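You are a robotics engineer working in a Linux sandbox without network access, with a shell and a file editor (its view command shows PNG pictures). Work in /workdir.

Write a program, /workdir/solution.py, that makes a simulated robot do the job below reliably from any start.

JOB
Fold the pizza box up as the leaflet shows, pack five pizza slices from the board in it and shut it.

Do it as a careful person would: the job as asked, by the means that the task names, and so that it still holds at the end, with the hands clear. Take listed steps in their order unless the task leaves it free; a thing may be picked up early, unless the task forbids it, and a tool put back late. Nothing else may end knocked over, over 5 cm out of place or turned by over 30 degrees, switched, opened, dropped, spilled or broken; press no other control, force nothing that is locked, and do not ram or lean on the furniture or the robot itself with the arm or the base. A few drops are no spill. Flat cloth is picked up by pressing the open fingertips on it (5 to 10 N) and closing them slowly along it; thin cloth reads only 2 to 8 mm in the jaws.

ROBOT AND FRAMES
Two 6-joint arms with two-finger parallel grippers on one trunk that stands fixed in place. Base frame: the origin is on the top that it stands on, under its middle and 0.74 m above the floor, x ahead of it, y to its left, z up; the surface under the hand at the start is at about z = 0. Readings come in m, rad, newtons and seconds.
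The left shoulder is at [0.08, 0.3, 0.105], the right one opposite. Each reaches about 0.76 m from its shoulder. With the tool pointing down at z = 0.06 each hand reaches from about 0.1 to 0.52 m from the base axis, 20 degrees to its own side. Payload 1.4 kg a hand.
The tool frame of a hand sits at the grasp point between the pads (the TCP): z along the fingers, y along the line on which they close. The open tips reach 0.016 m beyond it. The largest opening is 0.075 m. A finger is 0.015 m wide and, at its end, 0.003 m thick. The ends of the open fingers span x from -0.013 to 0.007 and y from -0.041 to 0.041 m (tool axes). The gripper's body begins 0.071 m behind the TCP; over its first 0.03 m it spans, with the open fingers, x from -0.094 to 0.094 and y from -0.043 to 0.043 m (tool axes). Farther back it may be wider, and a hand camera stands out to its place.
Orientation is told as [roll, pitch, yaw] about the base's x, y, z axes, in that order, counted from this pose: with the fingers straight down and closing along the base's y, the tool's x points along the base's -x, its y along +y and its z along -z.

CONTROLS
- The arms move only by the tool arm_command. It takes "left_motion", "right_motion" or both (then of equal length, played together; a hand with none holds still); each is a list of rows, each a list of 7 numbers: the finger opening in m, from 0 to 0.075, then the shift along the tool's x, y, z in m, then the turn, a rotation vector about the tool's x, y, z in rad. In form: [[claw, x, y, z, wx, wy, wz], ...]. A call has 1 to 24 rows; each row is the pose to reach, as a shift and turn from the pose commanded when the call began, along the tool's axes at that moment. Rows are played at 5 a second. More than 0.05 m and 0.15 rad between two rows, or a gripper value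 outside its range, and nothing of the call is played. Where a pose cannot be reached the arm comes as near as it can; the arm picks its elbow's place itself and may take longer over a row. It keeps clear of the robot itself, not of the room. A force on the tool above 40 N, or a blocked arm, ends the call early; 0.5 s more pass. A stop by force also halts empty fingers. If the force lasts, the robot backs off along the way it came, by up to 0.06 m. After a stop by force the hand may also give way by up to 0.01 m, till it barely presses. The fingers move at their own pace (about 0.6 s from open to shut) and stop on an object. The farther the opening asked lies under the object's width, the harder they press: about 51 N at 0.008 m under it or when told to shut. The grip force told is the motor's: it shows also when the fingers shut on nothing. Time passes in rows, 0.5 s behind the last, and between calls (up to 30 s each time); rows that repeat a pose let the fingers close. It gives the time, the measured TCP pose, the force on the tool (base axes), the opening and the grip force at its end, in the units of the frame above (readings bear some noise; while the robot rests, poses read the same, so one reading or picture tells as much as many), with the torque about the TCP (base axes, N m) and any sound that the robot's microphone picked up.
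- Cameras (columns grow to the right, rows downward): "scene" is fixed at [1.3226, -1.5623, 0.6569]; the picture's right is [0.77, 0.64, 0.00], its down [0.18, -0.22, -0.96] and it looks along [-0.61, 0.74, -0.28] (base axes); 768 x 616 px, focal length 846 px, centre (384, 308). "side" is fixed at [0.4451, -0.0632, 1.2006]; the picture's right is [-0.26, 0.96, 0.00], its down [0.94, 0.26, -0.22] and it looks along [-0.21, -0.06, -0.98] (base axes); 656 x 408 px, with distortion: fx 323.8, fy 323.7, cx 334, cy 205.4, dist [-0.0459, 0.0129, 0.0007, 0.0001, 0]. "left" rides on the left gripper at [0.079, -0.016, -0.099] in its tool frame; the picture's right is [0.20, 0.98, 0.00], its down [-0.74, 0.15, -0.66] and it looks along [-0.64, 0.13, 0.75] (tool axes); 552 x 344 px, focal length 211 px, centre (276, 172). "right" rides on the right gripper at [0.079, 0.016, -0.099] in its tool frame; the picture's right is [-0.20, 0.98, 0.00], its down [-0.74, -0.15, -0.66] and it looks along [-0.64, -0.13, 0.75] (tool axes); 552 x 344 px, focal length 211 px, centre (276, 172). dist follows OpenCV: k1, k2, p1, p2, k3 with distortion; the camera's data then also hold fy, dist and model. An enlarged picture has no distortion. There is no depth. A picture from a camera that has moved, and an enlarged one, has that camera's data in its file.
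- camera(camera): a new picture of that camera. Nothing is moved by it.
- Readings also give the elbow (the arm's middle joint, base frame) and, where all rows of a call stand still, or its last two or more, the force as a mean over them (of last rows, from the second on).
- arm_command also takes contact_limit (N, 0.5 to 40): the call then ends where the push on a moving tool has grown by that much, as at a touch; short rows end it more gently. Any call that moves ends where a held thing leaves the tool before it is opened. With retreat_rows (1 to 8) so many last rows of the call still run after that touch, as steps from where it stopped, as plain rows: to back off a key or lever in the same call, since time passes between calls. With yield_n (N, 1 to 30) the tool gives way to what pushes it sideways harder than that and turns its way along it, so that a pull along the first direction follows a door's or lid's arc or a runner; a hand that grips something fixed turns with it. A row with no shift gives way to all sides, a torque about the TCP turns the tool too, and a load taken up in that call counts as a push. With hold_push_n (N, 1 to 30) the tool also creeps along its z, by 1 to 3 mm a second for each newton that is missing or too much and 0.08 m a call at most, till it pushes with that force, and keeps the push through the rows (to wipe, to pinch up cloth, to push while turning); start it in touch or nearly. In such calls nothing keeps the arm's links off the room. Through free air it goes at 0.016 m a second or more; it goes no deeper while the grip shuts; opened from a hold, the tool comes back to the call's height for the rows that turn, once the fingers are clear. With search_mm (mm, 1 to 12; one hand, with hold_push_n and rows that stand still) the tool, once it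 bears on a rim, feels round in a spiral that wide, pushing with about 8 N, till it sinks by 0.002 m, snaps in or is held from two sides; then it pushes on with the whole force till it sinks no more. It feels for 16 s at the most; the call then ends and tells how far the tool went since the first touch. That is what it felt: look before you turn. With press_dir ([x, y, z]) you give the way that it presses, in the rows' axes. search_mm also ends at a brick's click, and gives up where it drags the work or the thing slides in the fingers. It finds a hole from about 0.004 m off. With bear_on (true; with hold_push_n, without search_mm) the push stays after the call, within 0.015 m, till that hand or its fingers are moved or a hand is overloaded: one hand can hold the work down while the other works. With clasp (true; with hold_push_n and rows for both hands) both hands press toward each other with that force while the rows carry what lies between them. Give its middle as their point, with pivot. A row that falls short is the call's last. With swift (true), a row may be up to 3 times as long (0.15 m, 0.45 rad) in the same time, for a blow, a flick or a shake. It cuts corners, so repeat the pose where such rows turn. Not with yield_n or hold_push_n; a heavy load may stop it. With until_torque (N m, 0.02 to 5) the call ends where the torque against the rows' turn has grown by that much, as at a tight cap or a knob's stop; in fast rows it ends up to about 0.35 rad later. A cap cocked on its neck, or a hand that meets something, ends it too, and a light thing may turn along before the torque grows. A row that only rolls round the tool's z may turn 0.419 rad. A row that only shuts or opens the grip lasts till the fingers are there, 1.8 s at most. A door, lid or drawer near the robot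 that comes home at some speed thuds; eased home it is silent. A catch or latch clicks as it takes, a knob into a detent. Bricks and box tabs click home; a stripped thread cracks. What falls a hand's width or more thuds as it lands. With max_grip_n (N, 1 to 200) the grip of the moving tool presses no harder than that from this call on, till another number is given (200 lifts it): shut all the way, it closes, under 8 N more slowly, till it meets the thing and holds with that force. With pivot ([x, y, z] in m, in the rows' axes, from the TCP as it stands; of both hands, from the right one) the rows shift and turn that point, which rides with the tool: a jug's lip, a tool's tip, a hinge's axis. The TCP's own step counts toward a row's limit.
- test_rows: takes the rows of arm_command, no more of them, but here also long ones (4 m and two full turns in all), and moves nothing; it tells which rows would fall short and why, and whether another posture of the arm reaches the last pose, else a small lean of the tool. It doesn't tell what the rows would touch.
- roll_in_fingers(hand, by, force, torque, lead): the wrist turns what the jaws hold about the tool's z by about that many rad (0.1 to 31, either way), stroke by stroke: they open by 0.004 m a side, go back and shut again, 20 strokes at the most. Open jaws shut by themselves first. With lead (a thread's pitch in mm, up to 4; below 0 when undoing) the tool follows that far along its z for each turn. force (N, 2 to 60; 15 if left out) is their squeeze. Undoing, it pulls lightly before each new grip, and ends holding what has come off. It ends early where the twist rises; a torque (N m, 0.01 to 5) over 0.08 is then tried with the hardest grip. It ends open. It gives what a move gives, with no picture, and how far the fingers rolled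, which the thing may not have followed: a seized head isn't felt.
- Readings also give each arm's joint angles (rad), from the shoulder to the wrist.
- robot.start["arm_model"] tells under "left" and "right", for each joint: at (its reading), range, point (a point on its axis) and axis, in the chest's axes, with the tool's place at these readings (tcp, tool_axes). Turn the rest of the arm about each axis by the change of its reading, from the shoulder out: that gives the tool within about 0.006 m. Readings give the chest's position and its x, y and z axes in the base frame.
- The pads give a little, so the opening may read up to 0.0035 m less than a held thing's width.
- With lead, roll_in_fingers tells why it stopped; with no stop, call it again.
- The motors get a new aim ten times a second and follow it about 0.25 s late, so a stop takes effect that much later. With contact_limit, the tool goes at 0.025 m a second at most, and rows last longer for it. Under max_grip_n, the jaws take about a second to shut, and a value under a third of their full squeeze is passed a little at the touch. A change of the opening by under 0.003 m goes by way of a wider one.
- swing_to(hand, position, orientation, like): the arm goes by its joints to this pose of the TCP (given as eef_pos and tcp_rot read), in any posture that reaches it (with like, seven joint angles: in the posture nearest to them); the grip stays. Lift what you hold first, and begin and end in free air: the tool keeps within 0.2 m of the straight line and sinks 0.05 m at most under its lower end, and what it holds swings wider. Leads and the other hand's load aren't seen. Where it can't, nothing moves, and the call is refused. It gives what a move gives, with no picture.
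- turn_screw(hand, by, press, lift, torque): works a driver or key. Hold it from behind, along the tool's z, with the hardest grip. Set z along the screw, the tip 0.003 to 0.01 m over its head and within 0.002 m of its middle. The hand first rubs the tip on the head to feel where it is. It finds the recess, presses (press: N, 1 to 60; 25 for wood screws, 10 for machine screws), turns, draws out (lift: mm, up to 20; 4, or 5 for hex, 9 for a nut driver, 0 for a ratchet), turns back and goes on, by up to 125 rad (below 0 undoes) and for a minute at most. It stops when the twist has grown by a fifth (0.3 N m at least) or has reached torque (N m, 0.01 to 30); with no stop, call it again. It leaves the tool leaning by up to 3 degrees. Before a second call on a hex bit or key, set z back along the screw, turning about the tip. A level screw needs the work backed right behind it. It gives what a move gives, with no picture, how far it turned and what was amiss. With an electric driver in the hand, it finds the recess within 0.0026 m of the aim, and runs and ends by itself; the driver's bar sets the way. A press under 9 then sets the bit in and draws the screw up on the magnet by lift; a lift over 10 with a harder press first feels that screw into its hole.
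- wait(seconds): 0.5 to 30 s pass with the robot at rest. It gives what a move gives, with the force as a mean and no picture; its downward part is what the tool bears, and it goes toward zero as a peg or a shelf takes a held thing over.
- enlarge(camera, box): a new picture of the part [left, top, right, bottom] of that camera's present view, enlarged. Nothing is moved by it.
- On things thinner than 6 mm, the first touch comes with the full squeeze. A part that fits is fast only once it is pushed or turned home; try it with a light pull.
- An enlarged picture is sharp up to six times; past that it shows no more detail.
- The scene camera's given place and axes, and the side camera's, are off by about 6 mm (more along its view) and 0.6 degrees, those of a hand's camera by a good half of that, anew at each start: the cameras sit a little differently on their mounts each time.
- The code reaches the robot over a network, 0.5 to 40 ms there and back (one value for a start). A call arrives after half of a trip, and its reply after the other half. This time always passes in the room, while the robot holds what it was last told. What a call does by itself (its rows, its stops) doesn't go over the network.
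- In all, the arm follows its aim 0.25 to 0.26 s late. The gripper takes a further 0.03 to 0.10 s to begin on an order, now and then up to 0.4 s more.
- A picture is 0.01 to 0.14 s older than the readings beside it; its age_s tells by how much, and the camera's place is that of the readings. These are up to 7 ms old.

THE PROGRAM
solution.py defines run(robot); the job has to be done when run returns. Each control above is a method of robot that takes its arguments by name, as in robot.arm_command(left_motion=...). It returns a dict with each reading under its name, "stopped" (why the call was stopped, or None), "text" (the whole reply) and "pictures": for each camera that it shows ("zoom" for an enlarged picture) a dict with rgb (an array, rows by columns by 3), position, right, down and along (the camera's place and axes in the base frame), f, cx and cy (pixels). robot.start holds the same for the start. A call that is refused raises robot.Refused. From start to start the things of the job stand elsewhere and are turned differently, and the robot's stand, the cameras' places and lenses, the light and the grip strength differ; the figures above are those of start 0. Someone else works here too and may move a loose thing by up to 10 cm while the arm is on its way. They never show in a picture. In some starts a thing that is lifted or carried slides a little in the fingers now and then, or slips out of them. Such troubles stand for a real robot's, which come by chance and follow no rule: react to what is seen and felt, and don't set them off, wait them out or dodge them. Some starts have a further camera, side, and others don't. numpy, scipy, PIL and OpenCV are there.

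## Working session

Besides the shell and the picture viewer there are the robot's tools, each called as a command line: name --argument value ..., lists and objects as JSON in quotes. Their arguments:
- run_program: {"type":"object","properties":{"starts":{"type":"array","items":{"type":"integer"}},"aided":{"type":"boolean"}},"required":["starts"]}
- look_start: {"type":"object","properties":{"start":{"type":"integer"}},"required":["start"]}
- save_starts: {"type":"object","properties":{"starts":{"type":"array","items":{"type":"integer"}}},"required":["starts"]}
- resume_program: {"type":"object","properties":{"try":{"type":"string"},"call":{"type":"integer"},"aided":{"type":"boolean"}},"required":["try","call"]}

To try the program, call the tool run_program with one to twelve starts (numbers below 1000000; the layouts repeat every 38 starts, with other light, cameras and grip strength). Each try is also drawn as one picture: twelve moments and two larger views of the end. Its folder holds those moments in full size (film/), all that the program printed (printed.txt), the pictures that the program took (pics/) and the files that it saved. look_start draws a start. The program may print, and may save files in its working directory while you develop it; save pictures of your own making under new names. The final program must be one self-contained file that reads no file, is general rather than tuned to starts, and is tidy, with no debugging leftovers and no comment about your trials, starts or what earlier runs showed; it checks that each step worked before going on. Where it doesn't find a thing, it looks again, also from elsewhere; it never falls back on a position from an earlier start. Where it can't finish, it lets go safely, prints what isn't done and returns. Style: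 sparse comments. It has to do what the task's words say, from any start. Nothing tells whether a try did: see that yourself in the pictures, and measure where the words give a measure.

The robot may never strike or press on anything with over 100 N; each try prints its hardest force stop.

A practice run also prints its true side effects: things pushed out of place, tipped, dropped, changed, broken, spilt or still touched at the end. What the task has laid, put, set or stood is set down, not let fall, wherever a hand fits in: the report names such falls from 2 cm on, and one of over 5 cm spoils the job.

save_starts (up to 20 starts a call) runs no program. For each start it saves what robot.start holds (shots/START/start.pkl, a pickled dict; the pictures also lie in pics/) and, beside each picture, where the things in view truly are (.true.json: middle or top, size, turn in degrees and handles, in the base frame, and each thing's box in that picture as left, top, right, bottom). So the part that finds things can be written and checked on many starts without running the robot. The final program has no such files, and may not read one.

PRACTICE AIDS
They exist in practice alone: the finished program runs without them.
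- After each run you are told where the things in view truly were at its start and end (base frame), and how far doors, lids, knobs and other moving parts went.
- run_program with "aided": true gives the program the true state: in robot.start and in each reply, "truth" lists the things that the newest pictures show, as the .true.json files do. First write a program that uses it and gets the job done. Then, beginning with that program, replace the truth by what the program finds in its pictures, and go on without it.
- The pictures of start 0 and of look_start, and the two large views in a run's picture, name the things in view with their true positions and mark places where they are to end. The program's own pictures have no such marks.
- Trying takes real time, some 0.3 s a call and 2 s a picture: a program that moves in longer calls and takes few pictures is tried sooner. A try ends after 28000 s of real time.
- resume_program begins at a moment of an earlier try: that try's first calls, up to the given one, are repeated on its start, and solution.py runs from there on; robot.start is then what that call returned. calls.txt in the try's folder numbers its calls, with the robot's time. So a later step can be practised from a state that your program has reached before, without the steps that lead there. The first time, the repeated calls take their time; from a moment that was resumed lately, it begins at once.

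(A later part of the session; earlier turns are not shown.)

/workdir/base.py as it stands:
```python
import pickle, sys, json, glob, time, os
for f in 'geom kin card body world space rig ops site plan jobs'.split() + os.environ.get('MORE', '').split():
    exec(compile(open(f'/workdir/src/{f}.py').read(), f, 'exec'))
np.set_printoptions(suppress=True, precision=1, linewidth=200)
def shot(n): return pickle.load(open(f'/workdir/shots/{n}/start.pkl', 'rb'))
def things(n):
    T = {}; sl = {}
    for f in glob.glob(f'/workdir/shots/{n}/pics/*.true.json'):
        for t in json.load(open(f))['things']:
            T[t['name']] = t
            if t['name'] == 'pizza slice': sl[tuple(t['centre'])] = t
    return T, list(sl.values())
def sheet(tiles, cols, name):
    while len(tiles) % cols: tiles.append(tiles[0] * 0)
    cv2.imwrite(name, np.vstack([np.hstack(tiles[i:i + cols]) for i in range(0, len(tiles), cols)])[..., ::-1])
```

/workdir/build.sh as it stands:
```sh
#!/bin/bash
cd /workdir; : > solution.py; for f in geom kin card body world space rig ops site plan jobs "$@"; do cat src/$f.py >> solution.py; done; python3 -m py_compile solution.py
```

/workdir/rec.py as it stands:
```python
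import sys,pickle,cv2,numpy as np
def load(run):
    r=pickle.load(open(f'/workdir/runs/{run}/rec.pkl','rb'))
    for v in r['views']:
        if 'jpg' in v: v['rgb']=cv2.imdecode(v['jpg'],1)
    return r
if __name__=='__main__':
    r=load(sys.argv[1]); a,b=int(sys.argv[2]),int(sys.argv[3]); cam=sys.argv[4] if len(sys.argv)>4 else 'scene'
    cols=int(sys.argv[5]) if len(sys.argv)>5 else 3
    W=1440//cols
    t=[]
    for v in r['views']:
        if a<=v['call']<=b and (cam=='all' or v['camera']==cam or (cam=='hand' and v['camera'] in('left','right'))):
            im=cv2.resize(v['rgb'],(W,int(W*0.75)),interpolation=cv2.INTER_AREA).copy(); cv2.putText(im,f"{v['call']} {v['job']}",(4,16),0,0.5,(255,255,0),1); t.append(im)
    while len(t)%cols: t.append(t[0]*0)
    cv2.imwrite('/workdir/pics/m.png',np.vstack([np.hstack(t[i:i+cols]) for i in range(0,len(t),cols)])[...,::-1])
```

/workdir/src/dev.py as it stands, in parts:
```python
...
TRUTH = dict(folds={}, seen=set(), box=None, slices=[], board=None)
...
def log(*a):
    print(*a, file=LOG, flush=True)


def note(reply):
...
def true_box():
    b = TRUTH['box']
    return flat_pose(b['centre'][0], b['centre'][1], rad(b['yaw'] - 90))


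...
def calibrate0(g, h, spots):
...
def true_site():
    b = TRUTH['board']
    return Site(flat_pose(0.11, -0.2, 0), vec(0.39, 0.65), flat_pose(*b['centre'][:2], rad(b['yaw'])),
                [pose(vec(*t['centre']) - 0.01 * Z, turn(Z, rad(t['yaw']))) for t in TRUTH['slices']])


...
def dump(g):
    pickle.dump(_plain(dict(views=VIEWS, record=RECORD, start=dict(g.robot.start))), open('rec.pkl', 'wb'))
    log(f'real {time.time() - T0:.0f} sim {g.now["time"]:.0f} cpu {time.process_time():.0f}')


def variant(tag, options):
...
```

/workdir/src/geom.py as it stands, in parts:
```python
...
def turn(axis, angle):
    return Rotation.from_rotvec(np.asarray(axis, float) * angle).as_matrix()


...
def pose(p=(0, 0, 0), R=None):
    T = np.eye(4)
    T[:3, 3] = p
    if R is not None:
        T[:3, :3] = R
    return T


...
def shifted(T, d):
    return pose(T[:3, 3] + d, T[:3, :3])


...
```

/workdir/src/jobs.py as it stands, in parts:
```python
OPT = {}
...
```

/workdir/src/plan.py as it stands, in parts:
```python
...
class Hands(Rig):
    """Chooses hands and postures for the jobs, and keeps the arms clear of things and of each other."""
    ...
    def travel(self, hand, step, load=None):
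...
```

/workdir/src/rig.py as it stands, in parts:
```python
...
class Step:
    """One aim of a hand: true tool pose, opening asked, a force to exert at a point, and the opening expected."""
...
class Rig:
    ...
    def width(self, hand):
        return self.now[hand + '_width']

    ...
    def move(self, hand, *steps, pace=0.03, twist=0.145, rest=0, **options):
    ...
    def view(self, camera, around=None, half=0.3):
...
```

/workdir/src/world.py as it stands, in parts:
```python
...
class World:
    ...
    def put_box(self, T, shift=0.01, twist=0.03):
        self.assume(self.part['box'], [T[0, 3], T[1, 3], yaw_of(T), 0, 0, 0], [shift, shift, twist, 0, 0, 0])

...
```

```bash
cd /workdir; for s in 39 115; do echo "=== $s"; head -1 runs/038_start$s/log.txt; awk '/raise., .front/{f=1} f' runs/038_start$s/log.txt | awk '/pry., .wing|pry., .flap|press/{q=1} /raise|lock|shut|SNAG/{q=0} (!q || /^#/)' | cut -c1-150 ; done
```

```text
=== 39
variant 1 {'empty': 1, 'tricks': 'rtud', 'lean': 10, 'flap': (55, 115)} /workdir/runs/038_start39
# ('raise', 'front') left cost 0.0 call 204 t=438 cpu 1.4
  hold r tip=-42,-0,2 w=0 e=0,-0,0 F=1,-0,17 g=42 
  l tip=203,3,-1 w=0 e=0,0,0 F=1,3,12 g=40 
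  l tip=131,-2,66 w=0 e=-3,-1,-1 F=-2,5,-2 g=40 box=247,-168,2 90 t0 front=27 inner=7 rim=43
  l tip=82,5,46 w=0 e=-2,1,-1 F=-1,13,10 g=39 box=247,-189,2 90 t0 ear+=78 ear-=74 front=56 inner=2 rim=34 side+=75
  l tip=165,-4,83 w=0 e=-0,-1,0 F=-0,0,-1 g=40 ear+=76 front=28 rim=24 side-=67
   fit 0.55 err [3.4 3.6] 1.2
# ('raise', 'front') left cost 0.0 call 221 t=465 cpu 0.2
  l tip=183,4,-2 w=0 e=0,0,0 F=-0,4,15 g=40 
  l tip=123,-5,27 w=0 e=-5,-2,-1 F=-2,4,-0 g=40 ear-=65 front=38 rim=28
  l tip=90,-4,37 w=0 e=-2,-1,-1 F=-1,8,-2 g=40 ear+=84 ear-=82 front=74 rim=23 side+=72
  l tip=165,-3,82 w=0 e=-0,-1,0 F=1,-0,-1 g=40 ear-=65 front=37 side-=65
   fit 0.74 err [3.6 3.9] 1.2
  hold r tip=-1,-124,27 w=2 e=-0,1,0 F=3,1,0 g=52 box=244,-185,2 -270 t0 ear+=76 ear-=73 front=15 side-=88
# drag right [ 270.6 -105.1  101.2] cpu 11.5
   fit 0.78 err [2.1 3.7] 0.8
  hold r tip=0,-126,27 w=6 e=-0,0,0 F=3,2,0 g=3 box=259,-108,2 -259 t0 ear-=65 front=27 side-=79
# drag right [ 247.1 -122.3  111.8] cpu 4.9
   fit 0.8 err [3.8 4.2] 1.6
# ('raise', 'front') left cost 0.0 call 250 t=516 cpu 0.5
  hold r tip=-41,-2,2 w=0 e=0,0,0 F=2,1,15 g=40 box=236,-127,2 -251 t0 side+=76 side-=76
  l tip=185,36,-2 w=0 e=0,0,0 F=-0,6,17 g=40 
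  l tip=118,33,33 w=0 e=-6,-2,0 F=-0,3,-1 g=40 front=43 rim=25 side-=71
  l tip=89,33,40 w=0 e=-2,-2,0 F=-3,6,-4 g=40 ear+=85 ear-=84 front=78 rim=23 side-=67
  l tip=163,33,85 w=0 e=-1,-1,0 F=-0,-0,-2 g=40 ear+=76 front=41 side+=72
   fit 0.45 err [3.  3.2] 1.0
  hold r tip=-1,-123,28 w=2 e=-0,1,-0 F=3,3,2 g=54 box=231,-128,2 -251 t0 ear-=81 front=30 side-=88
# drag right [ 259.  -103.8  110. ] cpu 8.4
   fit 0.83 err [2.4 4.4] 1.3
# ('lock', 'front') left cost 0.6 call 275 t=560 cpu 1.7
  hold r tip=-16,127,22 w=3 e=-0,-0,-0 F=0,-1,2 g=26 box=253,-108,2 -252 t0 ear+=80 ear-=65 side+=87 side-=76
  l tip=214,-33,49 w=56 e=0,0,0 F=-0,-0,1 g=0 box=252,-106,2 -251 t0 ear+=82
  l tip=79,-36,80 w=56 e=-4,-2,0 F=-2,6,0 g=0 box=254,-109,2 -252 t0 ear+=90 ear-=101 front=90 inner=4 rim=35 side-=68
  l tip=66,-37,59 w=56 e=-1,-1,-0 F=-3,3,6 g=0 ear-=112 inner=13 rim=64 side-=80
  l tip=64,-37,45 w=56 e=-1,-1,0 F=-1,2,7 g=0 ear-=107 rim=83 side+=89 side-=90
  l tip=58,-36,25 w=41 e=-1,-0,-0 F=-1,5,8 g=2 ear-=92 inner=33 rim=95
   stopped: stopped in row 5 (left hand): the held thing left the tool; the commanded pose is now the measured one
   TEXT stopped in row 5 (left hand): the held thing left the tool; the commanded pose is now the measured one
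  l tip=65,-35,19 w=30 e=-2,-0,-0 F=-2,3,-1 g=4 box=254,-110,3 -253 t0 ear-=90 inner=57
  l tip=69,-36,17 w=11 e=-2,-1,-2 F=-3,8,7 g=51 box=254,-115,2 -254 t0 inner=110 rim=70
   TEXT heard: click, click
  l tip=73,-34,14 w=9 e=-1,0,-1 F=-3,4,4 g=55 box=252,-110,2 -251 t0 inner=99 rim=81
  l tip=72,-38,14 w=9 e=-0,-2,-1 F=-4,3,4 g=55 box=254,-110,2 -252 t0 
  l tip=72,-36,14 w=9 e=-1,-1,-1 F=1,0,6 g=55 box=253,-111,2 -252 t0 
  l tip=73,-36,11 w=9 e=-0,-1,-1 F=2,-1,23 g=54 
  l tip=71,-37,67 w=34 e=-1,-1,-0 F=0,0,-1 g=0 
   fit 0.69 err [2.  4.1] 1.3
# ('pry', 'flap') right cost 0.0 call 306 t=606 cpu 0.1
# ('pry', 'flap') right cost 0.0 call 316 t=625 cpu 0.2
# ('pry', 'flap') right cost 0.0 call 325 t=637 cpu 0.1
# ('pry', 'wing-') right cost 0.0 call 334 t=648 cpu 0.3
# ('pry', 'wing-') right cost 0.0 call 343 t=665 cpu 0.3
# ('press', 'wing-') right cost 0.3 call 352 t=677 cpu 0.4
# ('press', 'wing-') right cost 0.3 call 360 t=695 cpu 0.4
# ('press', 'flap') right cost 0.3 call 368 t=708 cpu 0.2
# drag right [ 202.6 -168.5 -152.4] cpu 7.2
# ('pry', 'wing+') right cost 0.3 call 384 t=748 cpu 0.0
# ('pry', 'wing+') right cost 0.3 call 393 t=764 cpu 0.0
# ('press', 'wing+') right cost 0.3 call 402 t=775 cpu 0.1
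# ('raise', 'lid') right cost 1.0 call 410 t=787 cpu 0.8
  hold l tip=-44,-78,-0 w=0 e=0,0,-0 F=-2,0,15 g=43 
  r tip=-215,122,22 w=40 e=-0,0,0 F=-1,-0,1 g=0 
  r tip=-215,120,21 w=2 e=0,0,0 F=-5,-1,0 g=19 box=197,-174,2 -154 t0 wing+=90
  r tip=-121,125,120 w=3 e=-2,1,0 F=4,-0,-5 g=16 box=186,-177,14 -159 t6 back=12 lid=50 wing+=83
  r tip=-182,124,106 w=36 e=0,-1,0 F=-0,-0,-1 g=0 box=198,-172,2 -154 t0 back=0 wing+=77
   fit 0.49 err [-0.9  0.1] -0.4
# ('raise', 'lid') right cost 1.0 call 428 t=816 cpu 0.4
  r tip=-212,120,22 w=40 e=0,1,1 F=0,-0,2 g=0 lid=14
  r tip=-214,117,21 w=3 e=1,1,1 F=-1,0,2 g=21 wing+=89
  r tip=-122,128,120 w=3 e=-3,0,0 F=5,-0,-5 g=22 box=180,-179,19 -163 t8 back=13 heel+=72 lid=54 wing+=80
  r tip=-184,122,107 w=36 e=1,-1,0 F=-0,0,-1 g=0 box=199,-172,2 -155 t0 back=0 wing+=77
   fit 0.46 err [6.2 0.8] 0.1
# ('raise', 'lid') right cost 1.0 call 440 t=831 cpu 0.3
  r tip=-212,120,21 w=39 e=0,1,1 F=-1,-1,2 g=0 lid=13
  r tip=-213,116,20 w=2 e=1,1,1 F=-3,-1,-0 g=19 box=199,-173,2 -155 t0 lid=11 wing+=88
  r tip=-119,126,119 w=3 e=-2,1,0 F=3,1,-5 g=18 box=186,-179,14 -162 t6 back=14 heel+=73 lid=56 wing+=82
  r tip=-183,123,107 w=36 e=0,-1,0 F=-0,0,-2 g=0 box=200,-172,2 -155 t0 back=0 wing+=77
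   BAD FIT [15.7  7.8]
   fit 0.5 err [3. 4.] 0.0
  hold r tip=2,-126,28 w=2 e=-0,0,1 F=0,0,-0 g=34 lid=23
# drag right [ 263. -108.  115.] cpu 6.5
   fit 0.55 err [2.8 3.5] 1.0
# ('shut', 'lid') right cost 0.6 call 461 t=872 cpu 1.0
  hold l tip=78,70,29 w=8 e=0,0,0 F=-0,1,-0 g=38 box=258,-113,2 -244 t0 
  r tip=-242,7,63 w=75 e=-1,0,1 F=2,-1,1 g=0 
  r tip=9,10,149 w=75 e=1,2,3 F=2,0,2 g=0 box=258,-109,2 -243 t0 lid=114 wing+=69
  r tip=38,13,91 w=75 e=-4,2,5 F=4,-6,8 g=0 box=259,-113,2 -243 t0 
   TEXT right hand out of reach, approached as far as the arm can: row 3 (row 3: the arm would meet the other arm; short by 0.002 m and 0.052 rad)
SNAG out of reach
   TEXT left hand out of reach, approached as far as the arm can: row 3 (row 3: the arm would meet the other arm; short by 0.023 m and 0.035 rad)
SNAG2 out of reach
   fit 0.31 err [0.3 7.7] 0.4
# ('shut', 'lid') right cost 0.6 call 478 t=917 cpu 0.7
SNAG no wall in the fingers
   TEXT left hand out of reach, approached as far as the arm can: row 5 (row 5: the arm would meet the other arm; short by 0.025 m and 0.052 rad)
SNAG2 out of reach
   fit 0.35 err [-0.3  7.7] 0.5
real 1696 sim 940 cpu 226
=== 115
variant 2 {'tricks': 'urtd', 'lean': 0, 'flap': (80, 160), 'wing': (82, 160)} /workdir/runs/038_start115
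# ('raise', 'front') left cost 0.0 call 199 t=412 cpu 1.9
  hold r tip=-43,-3,1 w=0 e=0,0,-0 F=3,-2,16 g=42 
  l tip=204,2,-1 w=0 e=0,0,0 F=0,2,10 g=40 
  l tip=131,-2,66 w=0 e=-3,-1,-1 F=-2,5,-2 g=40 box=272,-196,2 -263 t0 front=27 inner=8 rim=42
  l tip=89,3,39 w=0 e=0,0,-1 F=-4,14,6 g=40 box=275,-219,2 -264 t0 front=42 inner=3 rim=40 side-=70
  l tip=166,-4,81 w=0 e=-0,-1,0 F=-0,-0,-2 g=40 front=19 rim=26
   fit 0.77 err [2.9 5.5] 1.2
# ('raise', 'front') left cost 0.0 call 216 t=439 cpu 0.3
  l tip=188,3,-2 w=0 e=0,0,0 F=0,6,16 g=39 box=274,-219,2 -264 t0 
  l tip=125,-5,35 w=0 e=-4,-2,-0 F=-2,6,-1 g=40 front=32 rim=35
  l tip=88,-2,41 w=0 e=-3,-1,-0 F=-1,6,1 g=40 box=274,-222,2 -264 t0 ear+=84 ear-=82 front=74 rim=26 side-=64
  l tip=165,-3,82 w=0 e=-1,-1,1 F=-0,-2,-2 g=40 ear-=65 front=37 side+=72
   fit 0.71 err [4.2 5.6] 1.3
  hold r tip=-2,-125,29 w=6 e=-0,0,-0 F=-0,1,6 g=14 box=264,-215,2 -264 t0 ear+=76 ear-=69 front=34 side-=78
# drag right [258.2 -96.4 107.3] cpu 10.7
   fit 0.73 err [0.3 5.7] 0.5
# ('raise', 'front') left cost 0.3 call 238 t=478 cpu 0.2
  hold r tip=-45,-3,1 w=0 e=0,0,-0 F=-2,-0,16 g=38 box=254,-98,2 -252 t0 ear-=65 front=30 side-=73
  l tip=178,37,-2 w=0 e=0,0,0 F=-3,4,18 g=40 
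  l tip=114,37,23 w=0 e=-6,-2,-1 F=-1,3,-0 g=40 front=47 rim=29 side-=69
  l tip=86,37,39 w=0 e=-3,-1,-0 F=-2,7,-4 g=40 box=253,-98,2 -252 t0 ear+=85 front=79 rim=26 side-=65
  l tip=163,37,85 w=0 e=-1,0,-0 F=2,-0,-2 g=40 ear+=76 front=42
   fit 0.43 err [1.7 7.1] 0.7
# ('lock', 'front') left cost 0.2 call 255 t=505 cpu 1.6
  hold r tip=-32,127,23 w=2 e=-0,-0,-0 F=0,-0,0 g=51 box=255,-95,2 -253 t0 ear+=83 front=40 side+=88
  l tip=205,-34,44 w=56 e=1,-0,-0 F=0,-0,2 g=0 box=255,-94,2 -253 t0 
  l tip=77,-37,78 w=56 e=-5,-2,0 F=-2,5,-0 g=0 box=256,-97,2 -254 t0 ear+=90 ear-=103 front=90 inner=4 rim=36
  l tip=65,-37,59 w=56 e=-1,-1,0 F=-0,2,8 g=0 ear-=117 inner=13 rim=62 side-=77
  l tip=63,-37,45 w=56 e=-1,-1,0 F=0,1,10 g=0 rim=82 side-=91
  l tip=58,-34,35 w=39 e=-2,-0,0 F=0,8,32 g=0 ear-=115 inner=16
   stopped: stopped in row 4 (left hand): the force on the tool passed its limit at 44 N (the readings are from after the 
   TEXT stops so far: 2, the hardest at 44 N
   TEXT stopped in row 4 (left hand): the force on the tool passed its limit at 44 N (the readings are from after the stop); the commanded pose is now
SNAG stopped in row 4 (left hand): the force on the tool passed its limit at 44 N (the readings are from after the stop); the commanded pose is now th
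   fit 0.58 err [0.8 3.8] 0.3
# ('lock', 'front') left cost 0.2 call 277 t=546 cpu 1.6
  hold r tip=-31,128,23 w=2 e=-0,-0,-0 F=-2,1,2 g=47 box=264,-97,2 -255 t0 ear+=85 ear-=73 front=49 inner=6 rim=45 side-=72
  l tip=174,-34,59 w=58 e=1,0,0 F=-0,1,2 g=0 
  l tip=57,-40,79 w=58 e=-6,-3,0 F=-2,5,0 g=0 box=266,-99,2 -256 t0 ear+=86 ear-=76 front=60 rim=49 side-=68
  l tip=69,-41,56 w=58 e=0,-2,0 F=-1,4,4 g=0 ear-=71 front=51 rim=60
  l tip=76,-39,43 w=58 e=2,-1,0 F=-2,4,4 g=1 front=49 rim=51
  l tip=95,-40,23 w=40 e=8,0,-1 F=0,8,8 g=4 box=265,-102,2 -257 t0 ear+=80 ear-=67 front=24 rim=69
  l tip=100,-41,12 w=24 e=8,-0,-2 F=3,5,6 g=4 box=264,-108,2 -259 t0 ear+=76 front=7 inner=10 rim=81
  l tip=105,-41,11 w=2 e=7,-0,-4 F=4,5,5 g=55 box=263,-113,2 -260 t0 front=5 side+=90
  l tip=105,-41,14 w=2 e=6,-0,-4 F=2,8,7 g=55 front=9 rim=79
  l tip=105,-36,13 w=2 e=5,1,-4 F=-1,12,4 g=55 box=260,-115,2 -259 t0 front=7
  l tip=104,-43,12 w=2 e=7,-2,-4 F=-5,10,3 g=54 box=265,-115,2 -259 t0 rim=81
  l tip=105,-43,5 w=2 e=7,-1,-4 F=-2,6,12 g=55 front=-0 rim=87
  l tip=76,-39,66 w=34 e=1,-1,-1 F=1,1,-1 g=0 box=268,-108,2 -258 t0 ear+=84 front=45 inner=6 rim=51 side+=88 side-=66
   fit 0.59 err [0.9 3.7] 0.5
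# ('lock', 'front') left cost 0.2 call 309 t=588 cpu 0.9
  hold r tip=-29,127,24 w=2 e=0,-0,0 F=0,1,0 g=34 box=271,-124,2 -259 t0 ear+=80 front=29
  l tip=180,-35,54 w=56 e=1,0,1 F=-1,-0,1 g=0 front=24 rim=49
  l tip=57,-40,77 w=56 e=-6,-2,0 F=-1,4,0 g=0 box=272,-125,2 -259 t0 ear+=81 front=35 inner=8 rim=67
  l tip=69,-41,55 w=56 e=-0,-1,0 F=-2,4,2 g=1 ear+=80 front=29
  l tip=74,-40,41 w=56 e=2,-1,0 F=-2,2,3 g=1 front=26 rim=62
  l tip=81,-39,21 w=40 e=5,-0,-1 F=2,5,6 g=2 box=271,-130,2 -261 t0 ear+=76 front=9 rim=78
  l tip=86,-39,11 w=24 e=5,-0,-1 F=4,3,5 g=4 box=269,-135,2 -262 t0 front=0 inner=10 rim=84
  l tip=93,-38,11 w=2 e=4,-0,-3 F=4,3,6 g=55 box=269,-138,2 -263 t0 
  l tip=93,-38,15 w=2 e=3,-0,-4 F=1,6,6 g=55 box=268,-138,2 -263 t0 front=5 rim=80
  l tip=92,-35,12 w=2 e=3,0,-3 F=-0,10,3 g=55 box=268,-140,2 -262 t0 front=2 rim=82
  l tip=91,-41,12 w=2 e=4,-2,-2 F=-6,8,3 g=55 box=271,-141,2 -262 t0 
  l tip=92,-41,8 w=2 e=4,-1,-3 F=-4,5,18 g=55 front=-0 rim=84
  l tip=74,-39,67 w=34 e=0,-1,-0 F=1,-1,-1 g=0 box=274,-136,2 -261 t0 ear+=80 front=30 inner=6 rim=54
   fit 0.64 err [2.2 4.7] 0.4
real 1223 sim 630 cpu 152
```

```bash
cd /workdir; cat t_calls.py; python3 t_calls.py 038_start77 968 1020 | cut -c1-200; cat runs/038_start77/printed.txt | tail -5; ls runs/038_start77
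```

```text
exec(open('base.py').read())
import rec
r=rec.load(sys.argv[1]); a,b=float(sys.argv[2]),float(sys.argv[3])
for c in r['record']:
    rep=c['reply']
    if a<=rep['time']<=b:
        args=c['args']; h='left' if 'left_motion' in args else 'right' if 'right_motion' in args else args.get('hand','right')
        m=np.array(args.get(h+'_motion',[[0]*7]))
        bx=[t for t in rep.get('truth',[]) if t['name']=='pizza box']
        print(round(rep['time'],1),c['name'],h[0],'rows',len(m),'jaw',np.round(m[[0,-1],0]*1e3),'d',np.round(m[-1,1:4]*1e3),{k:v for k,v in args.items() if 'motion' not in k and k not in('like','position','orientation')},'pos',np.round(np.array(rep[h+'_eef_pos'])*1e3),'w',round(rep[h+'_width']*1e3),'F',np.round(rep[h+'_force']),bx and (np.round(np.array(bx[0]['centre'])*1e3),bx[0]['yaw']-90,bx[0]['tilt']),(rep['stopped'] or '')[:40])
970.1 arm_command r rows 6 jaw [0. 0.] d [  9.  -3. -54.] {} pos [ 401. -178.   60.] w 0 F [ 0.  1. -2.] (array([394., -92.,   2.]), 33.0, 0) 
971.9 arm_command r rows 6 jaw [0. 0.] d [  22. -128.  -63.] {'max_grip_n': 200} pos [ 421. -303.  130.] w 0 F [-0.  1. -2.] (array([394., -92.,   2.]), 33.0, 0) 
976.1 arm_command l rows 11 jaw [66. 66.] d [-340.  222. -106.] {'max_grip_n': 200} pos [360. 282.  92.] w 66 F [4. 0. 1.] (array([394., -92.,   2.]), 33.0, 0) 
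977.8 arm_command l rows 6 jaw [66. 66.] d [ 1.  1. 50.] {} pos [360. 281.  40.] w 66 F [-1. -0.  1.] (array([394., -92.,   2.]), 33.0, 0) 
981.9 arm_command l rows 6 jaw [0. 0.] d [0. 0. 0.] {'max_grip_n': 16} pos [361. 282.  39.] w 30 F [-2. -1.  0.] (array([394., -92.,   2.]), 33.0, 0) 
983.8 arm_command l rows 5 jaw [50. 50.] d [ -1.  -1. -70.] {} pos [365. 284. 106.] w 50 F [-0. -0. -0.] (array([394., -92.,   2.]), 33.0, 0) 
984.5 arm_command l rows 1 jaw [50. 50.] d [0. 0. 0.] {} pos [361. 284. 107.] w 50 F [-1. -1. -2.] (array([394., -92.,   2.]), 33.0, 0) 
985.5 swing_to l rows 1 jaw [0. 0.] d [0. 0. 0.] {'hand': 'left'} pos [361. 283. 108.] w 50 F [-0.  0. -1.] (array([394., -92.,   2.]), 33.0, 0) 
986.2 arm_command l rows 1 jaw [66. 66.] d [-1. -5. 24.] {'max_grip_n': 200} pos [360. 277.  88.] w 65 F [1. 0. 1.] (array([394., -92.,   2.]), 33.0, 0) 
987.9 arm_command l rows 6 jaw [66. 66.] d [ 1.  1. 50.] {} pos [362. 277.  37.] w 65 F [-2.  0.  1.] (array([394., -92.,   2.]), 33.0, 0) 
992.5 arm_command l rows 6 jaw [0. 0.] d [0. 0. 0.] {'max_grip_n': 16} pos [362. 277.  35.] w 29 F [-0.  0. -0.] (array([394., -92.,   2.]), 33.0, 0) 
994.2 arm_command l rows 5 jaw [49. 49.] d [ -1.  -1. -70.] {} pos [368. 278. 102.] w 49 F [ 0. -1.  0.] (array([394., -92.,   2.]), 33.0, 0) 
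995.0 arm_command l rows 1 jaw [49. 49.] d [0. 0. 0.] {} pos [363. 278. 103.] w 49 F [ 0. -0. -2.] (array([394., -92.,   2.]), 33.0, 0) 
996.1 swing_to l rows 1 jaw [0. 0.] d [0. 0. 0.] {'hand': 'left'} pos [363. 278. 104.] w 49 F [ 2. -0. -0.] (array([394., -92.,   2.]), 33.0, 0) 
996.8 arm_command l rows 1 jaw [66. 66.] d [ 0. -5. 20.] {'max_grip_n': 200} pos [360. 273.  88.] w 66 F [ 0. -0.  1.] (array([394., -92.,   2.]), 33.0, 0) 
998.5 arm_command l rows 6 jaw [66. 66.] d [ 1.  1. 50.] {} pos [362. 273.  36.] w 66 F [0. 0. 1.] (array([394., -92.,   2.]), 33.0, 0) 
1002.2 arm_command l rows 6 jaw [0. 0.] d [0. 0. 0.] {'max_grip_n': 16} pos [362. 273.  34.] w 29 F [ 0. -1. -1.] (array([394., -92.,   2.]), 33.0, 0) 
1004.0 arm_command l rows 5 jaw [49. 49.] d [ -1.  -1. -70.] {} pos [367. 274. 102.] w 49 F [-0. -0. -2.] (array([394., -92.,   2.]), 33.0, 0) 
1004.7 arm_command l rows 1 jaw [49. 49.] d [0. 0. 0.] {} pos [363. 274. 103.] w 49 F [ 0. -0. -1.] (array([394., -92.,   2.]), 33.0, 0) 
1006.1 swing_to l rows 1 jaw [0. 0.] d [0. 0. 0.] {'hand': 'left'} pos [363. 274. 103.] w 49 F [4. 0. 1.] (array([394., -92.,   2.]), 33.0, 0) 
1006.8 arm_command l rows 1 jaw [66. 66.] d [-1. -5. 19.] {'max_grip_n': 200} pos [360. 270.  88.] w 66 F [1. 0. 1.] (array([394., -92.,   2.]), 33.0, 0) 
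1008.5 arm_command l rows 6 jaw [66. 66.] d [ 1.  1. 50.] {} pos [362. 269.  37.] w 66 F [-1.  1.  2.] (array([394., -92.,   2.]), 33.0, 0) 
1013.2 arm_command l rows 6 jaw [0. 0.] d [0. 0. 0.] {'max_grip_n': 16} pos [362. 269.  36.] w 29 F [-1.  0. -1.] (array([394., -92.,   2.]), 33.0, 0) 
1015.0 arm_command l rows 5 jaw [49. 49.] d [ -1.  -1. -70.] {} pos [368. 269. 102.] w 49 F [ 1.  0. -1.] (array([394., -92.,   2.]), 33.0, 0) 
1015.8 arm_command l rows 1 jaw [49. 49.] d [0. 0. 0.] {} pos [364. 269. 103.] w 49 F [ 0.  0. -2.] (array([394., -92.,   2.]), 33.0, 0) 
1016.9 swing_to l rows 1 jaw [0. 0.] d [0. 0. 0.] {'hand': 'left'} pos [362. 269. 104.] w 49 F [-2. -0. -2.] (array([394., -92.,   2.]), 33.0, 0) 
1017.9 arm_command l rows 2 jaw [49. 49.] d [ 14.  27. -28.] {'max_grip_n': 200} pos [346. 292. 131.] w 49 F [ 0. -0. -1.] (array([394., -92.,   2.]), 33.0, 0) 
calls.txt
film
film.png
log.txt
pics
printed.txt
rec.pkl
solution.py
```

```bash
cd /workdir; python3 rec.py 038_start77 495 545 all 4
```

```text
(no output)
```

View /workdir/pics/m.png

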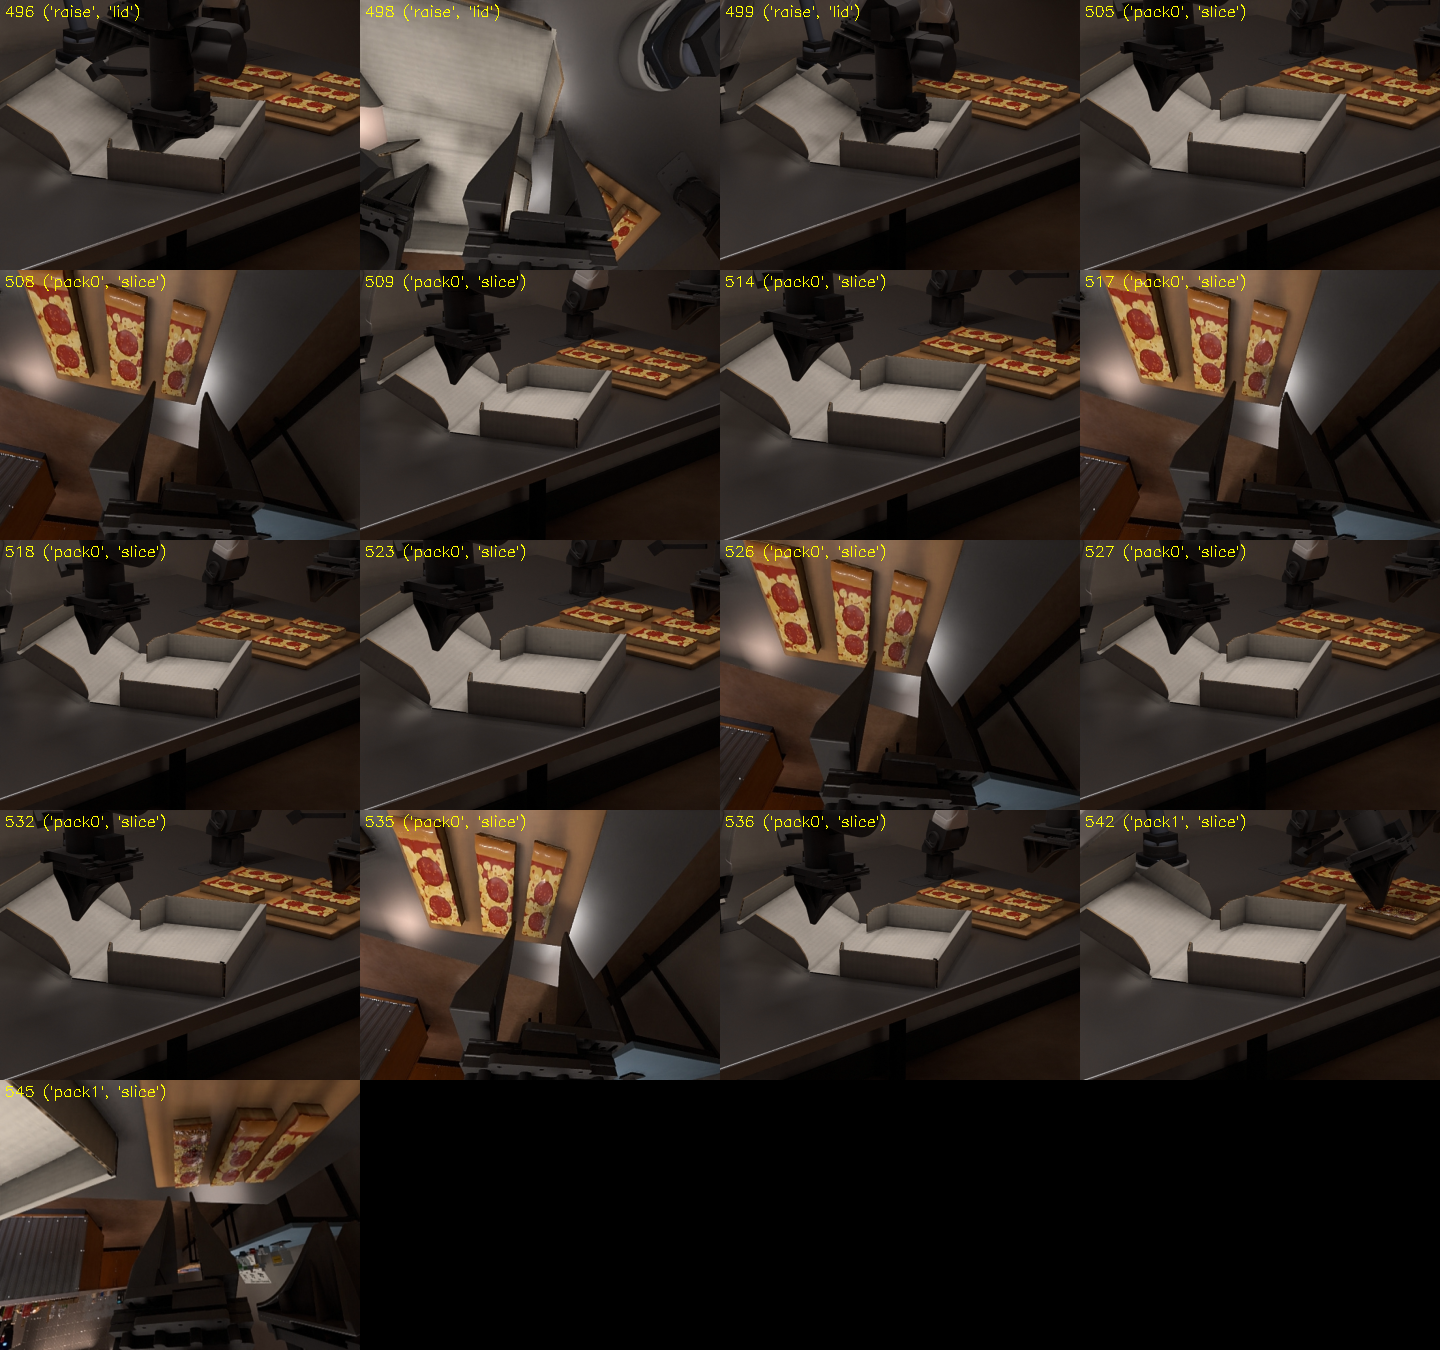

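```bash
cd /workdir; python3 - <<'E'
import rec
r=rec.load('038_start77')
for c in r['record']:
    rep=c['reply']
    if rep['time']>960 and c['args'].get('max_grip_n')==16:
        h='left' if 'left_motion' in c['args'] else 'right'
        print(rep['time'],h,rep[h+'_width'],rep[h+'_gripper_force'],[k for k in rep if not k.startswith(('left','right','chest'))])
for v in r['views']:
    if v['call'] in (496,508,545):
        for t in v['truth']['slices']: print(v['call'],t)
E
sed -n 1,5p runs/038_start77/calls.txt | cut -c1-200; ls start0/pics; python3 -c "
import pickle
s=pickle.load(open('/workdir/shots/0/start.pkl','rb')); print([k for k in s]); print(s['text'][-1500:])"
```

```text
981.9 left 0.0297 10.6 ['stopped', 'time', 'truth']
992.5 left 0.0291 11.0 ['stopped', 'time', 'truth']
1002.2 left 0.0288 11.4 ['stopped', 'time', 'truth']
1013.2 left 0.0291 10.8 ['stopped', 'time', 'truth']
1029.8 right 0.0 10.2 ['stopped', 'time', 'truth']
1070.8 left 0.0283 9.9 ['stopped', 'time', 'truth']
1081.8 left 0.0268 10.1 ['stopped', 'time', 'truth']
496 {'name': 'pizza slice', 'centre': [0.358, 0.288, 0.022], 'size': [0.042, 0.105, 0.02], 'yaw': 102.0, 'tilt': 0, 'foot_top_z': [0.012, 0.032]}
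496 {'name': 'pizza slice', 'centre': [0.39, 0.138, 0.022], 'size': [0.042, 0.105, 0.02], 'yaw': 103.0, 'tilt': 0, 'foot_top_z': [0.012, 0.032]}
496 {'name': 'pizza slice', 'centre': [0.227, 0.217, 0.022], 'size': [0.042, 0.105, 0.02], 'yaw': 104.0, 'tilt': 0, 'foot_top_z': [0.012, 0.032]}
496 {'name': 'pizza slice', 'centre': [0.241, 0.136, 0.022], 'size': [0.042, 0.105, 0.02], 'yaw': 97.0, 'tilt': 0, 'foot_top_z': [0.012, 0.032]}
496 {'name': 'pizza slice', 'centre': [0.377, 0.214, 0.022], 'size': [0.042, 0.105, 0.02], 'yaw': 99.0, 'tilt': 0, 'foot_top_z': [0.012, 0.032]}
508 {'name': 'pizza slice', 'centre': [0.36, 0.283, 0.022], 'size': [0.042, 0.105, 0.02], 'yaw': 101.0, 'tilt': 0, 'foot_top_z': [0.012, 0.032]}
508 {'name': 'pizza slice', 'centre': [0.39, 0.138, 0.022], 'size': [0.042, 0.105, 0.02], 'yaw': 103.0, 'tilt': 0, 'foot_top_z': [0.012, 0.032]}
508 {'name': 'pizza slice', 'centre': [0.227, 0.217, 0.022], 'size': [0.042, 0.105, 0.02], 'yaw': 104.0, 'tilt': 0, 'foot_top_z': [0.012, 0.032]}
508 {'name': 'pizza slice', 'centre': [0.241, 0.136, 0.022], 'size': [0.042, 0.105, 0.02], 'yaw': 97.0, 'tilt': 0, 'foot_top_z': [0.012, 0.032]}
508 {'name': 'pizza slice', 'centre': [0.377, 0.214, 0.022], 'size': [0.042, 0.105, 0.02], 'yaw': 99.0, 'tilt': 0, 'foot_top_z': [0.012, 0.032]}
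545 {'name': 'pizza slice', 'centre': [0.362, 0.27, 0.022], 'size': [0.042, 0.105, 0.02], 'yaw': 98.0, 'tilt': 0, 'foot_top_z': [0.012, 0.032]}
545 {'name': 'pizza slice', 'centre': [0.398, 0.152, 0.018], 'size': [0.042, 0.105, 0.02], 'yaw': 104.0, 'tilt': 0, 'foot_top_z': [0.008, 0.028]}
545 {'name': 'pizza slice', 'centre': [0.227, 0.217, 0.022], 'size': [0.042, 0.105, 0.02], 'yaw': 104.0, 'tilt': 0, 'foot_top_z': [0.012, 0.032]}
545 {'name': 'pizza slice', 'centre': [0.242, 0.136, 0.022], 'size': [0.042, 0.105, 0.02], 'yaw': 97.0, 'tilt': 0, 'foot_top_z': [0.012, 0.032]}
545 {'name': 'pizza slice', 'centre': [0.377, 0.214, 0.022], 'size': [0.042, 0.105, 0.02], 'yaw': 99.0, 'tilt': 0, 'foot_top_z': [0.012, 0.032]}
1 1.3 s swing_to
2 4.3 s arm_command
3 5.2 s arm_command
4 5.2 s camera
5 12.5 s arm_command
000_left.json
000_left.png
000_right.json
000_right.png
000_scene.json
000_scene.png
000_side.json
000_side.png
['stopped', 'text', 'time', 'left_eef_pos', 'left_tcp_rot', 'left_force', 'left_torque', 'left_width', 'left_gripper_force', 'left_joint angles', 'left_elbow', 'right_eef_pos', 'right_tcp_rot', 'right_force', 'right_torque', 'right_width', 'right_gripper_force', 'right_joint angles', 'right_elbow', 'chest position', 'chest axes', 'pictures', 'arm_model']
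time: 0.0
left_eef_pos: [0.3995, 0.2964, 0.1304]
left_tcp_rot: [-0.009, -0.009, 0.007]
left_force: [-0.1, -0.4, 0.3]
left_torque: [0.0, -0.04, 0.0]
left_width: 0.0751
left_gripper_force: 0.2
left_joint angles: [0.005, 0.431, 0.0, 1.276, 1.426, 1.562, 0.012]
left_elbow: [0.1904, 0.2972, 0.3463]
right_eef_pos: [0.3996, -0.2966, 0.1308]
right_tcp_rot: [0.005, -0.011, -0.007]
right_force: [-0.5, 0.9, 0.4]
right_torque: [-0.02, -0.02, 0.0]
right_width: 0.075
right_gripper_force: 0.0
right_joint angles: [0.005, 0.433, 0.0, 1.272, 1.426, 1.566, 0.012]
right_elbow: [0.1909, -0.2983, 0.3461]
chest position: [-0.0001, -0.0, 0.1051]
chest axes: [[1.0, 0.0, 0.0], [0.0, 1.0, 0.0], [0.0, 0.0, 1.0]]
```

View /workdir/runs/038_start77/film.png

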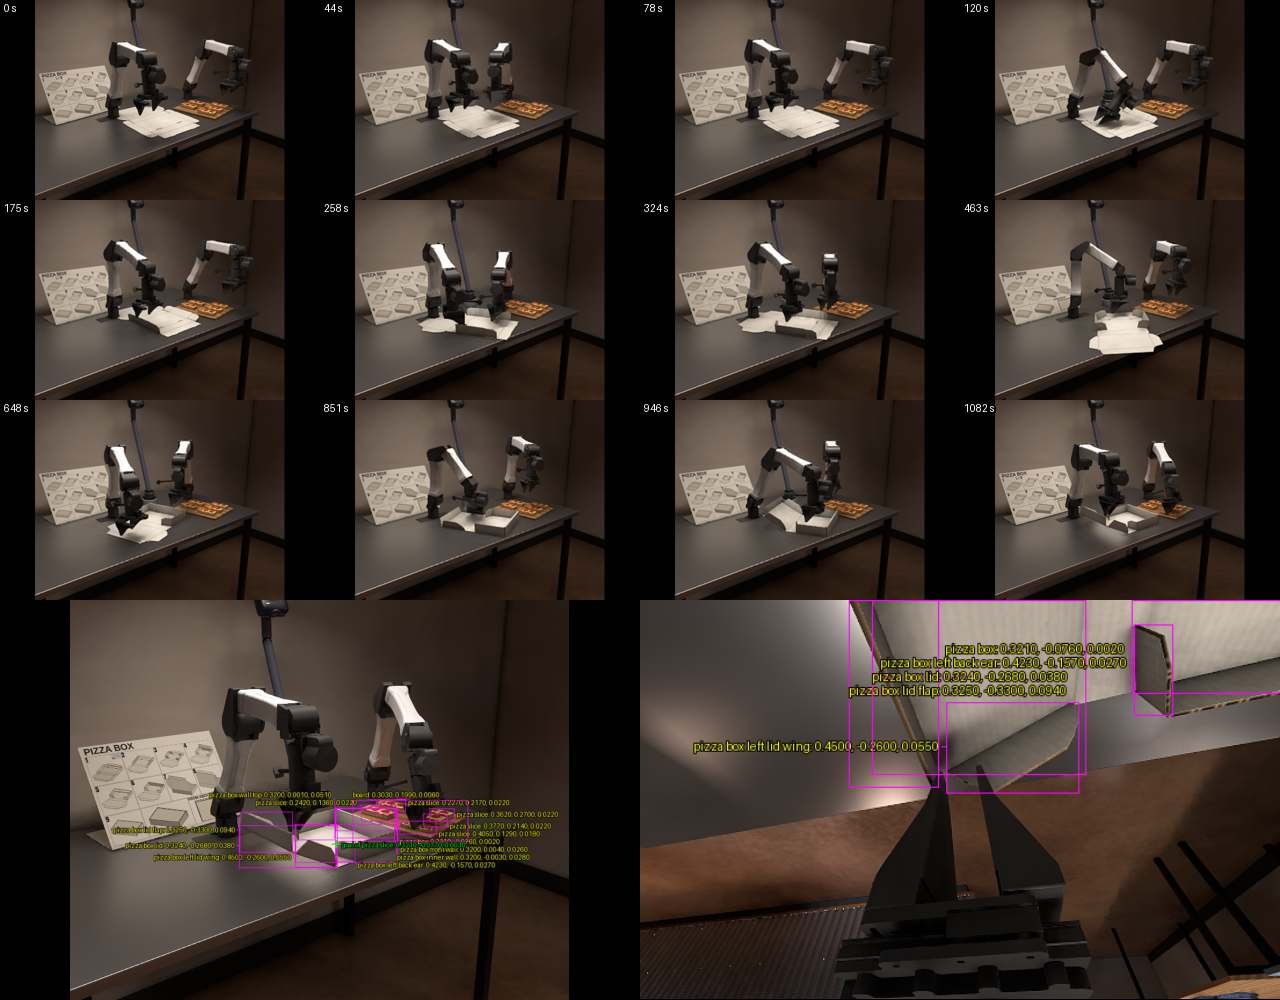

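```bash
cd /workdir; cat > src/e20.py <<'E'


def run(robot):
    note(robot.start)
    variant('e23', [dict(f=(2, 3, 4, 6, 8)), dict(f=(1.2, 2.5, 5, 7, 10))])
    g = Hands(robot)
    w = g.world
    g.site = true_site()
    w.put_box(true_box())
    try:
        calibrate0(g, 'left', [((0.0, 0.1, 0.09), 0, (10, 0)), ((0.05, 0.08, 0.08), 80, (25, 0))])
        for piece, f in zip(list(g.site.slices), OPT['f']):
            picks = {k: p for k, p in g.picks(piece).items() if k[0] == 'left'}
            (h, pitch), (cost, _, T) = min(picks.items(), key=lambda p: p[1][0] + abs(p[0][1]) / 40)
            above = shifted(T, 0.05 * Z)
            g.travel(h, Step(above, 0.062))
            g.move(h, Step(shifted(T, 0.02 * Z), 0.062), Step(T, 0.062), pace=0.012, rest=1)
            t = g.now['time']
            g.move(h, Step(T, 0), rest=0, max_grip_n=f)
            log('force', f, 'pitch', pitch, 't', round(g.now['time'] - t, 1), 'w', g.width(h), g.now[h + '_gripper_force'])
            g.move(h, Step(T, 0), rest=5)
            log('   w', g.width(h), g.now[h + '_gripper_force'])
            g.move(h, Step(above, 0), Step(shifted(above, 0.1 * Z) @ pose(R=turn(Z, 0.5)), 0), Step(above, 0), pace=0.04)
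            g.view('scene', T[:3, 3], 0.15)
            log('   w', g.width(h), g.now[h + '_gripper_force'], [(t['centre'], t['tilt']) for t in TRUTH['slices'] if t['centre'][2] > 0.03])
            g.move(h, Step(T, 0), pace=0.012, rest=1)
            g.move(h, *[Step(T, 0.055)] * 3, Step(above, 0.055))
            g.view(h)
    finally:
        dump(g)
E
./build.sh dbg dev e20
```

```text
(no output)
```

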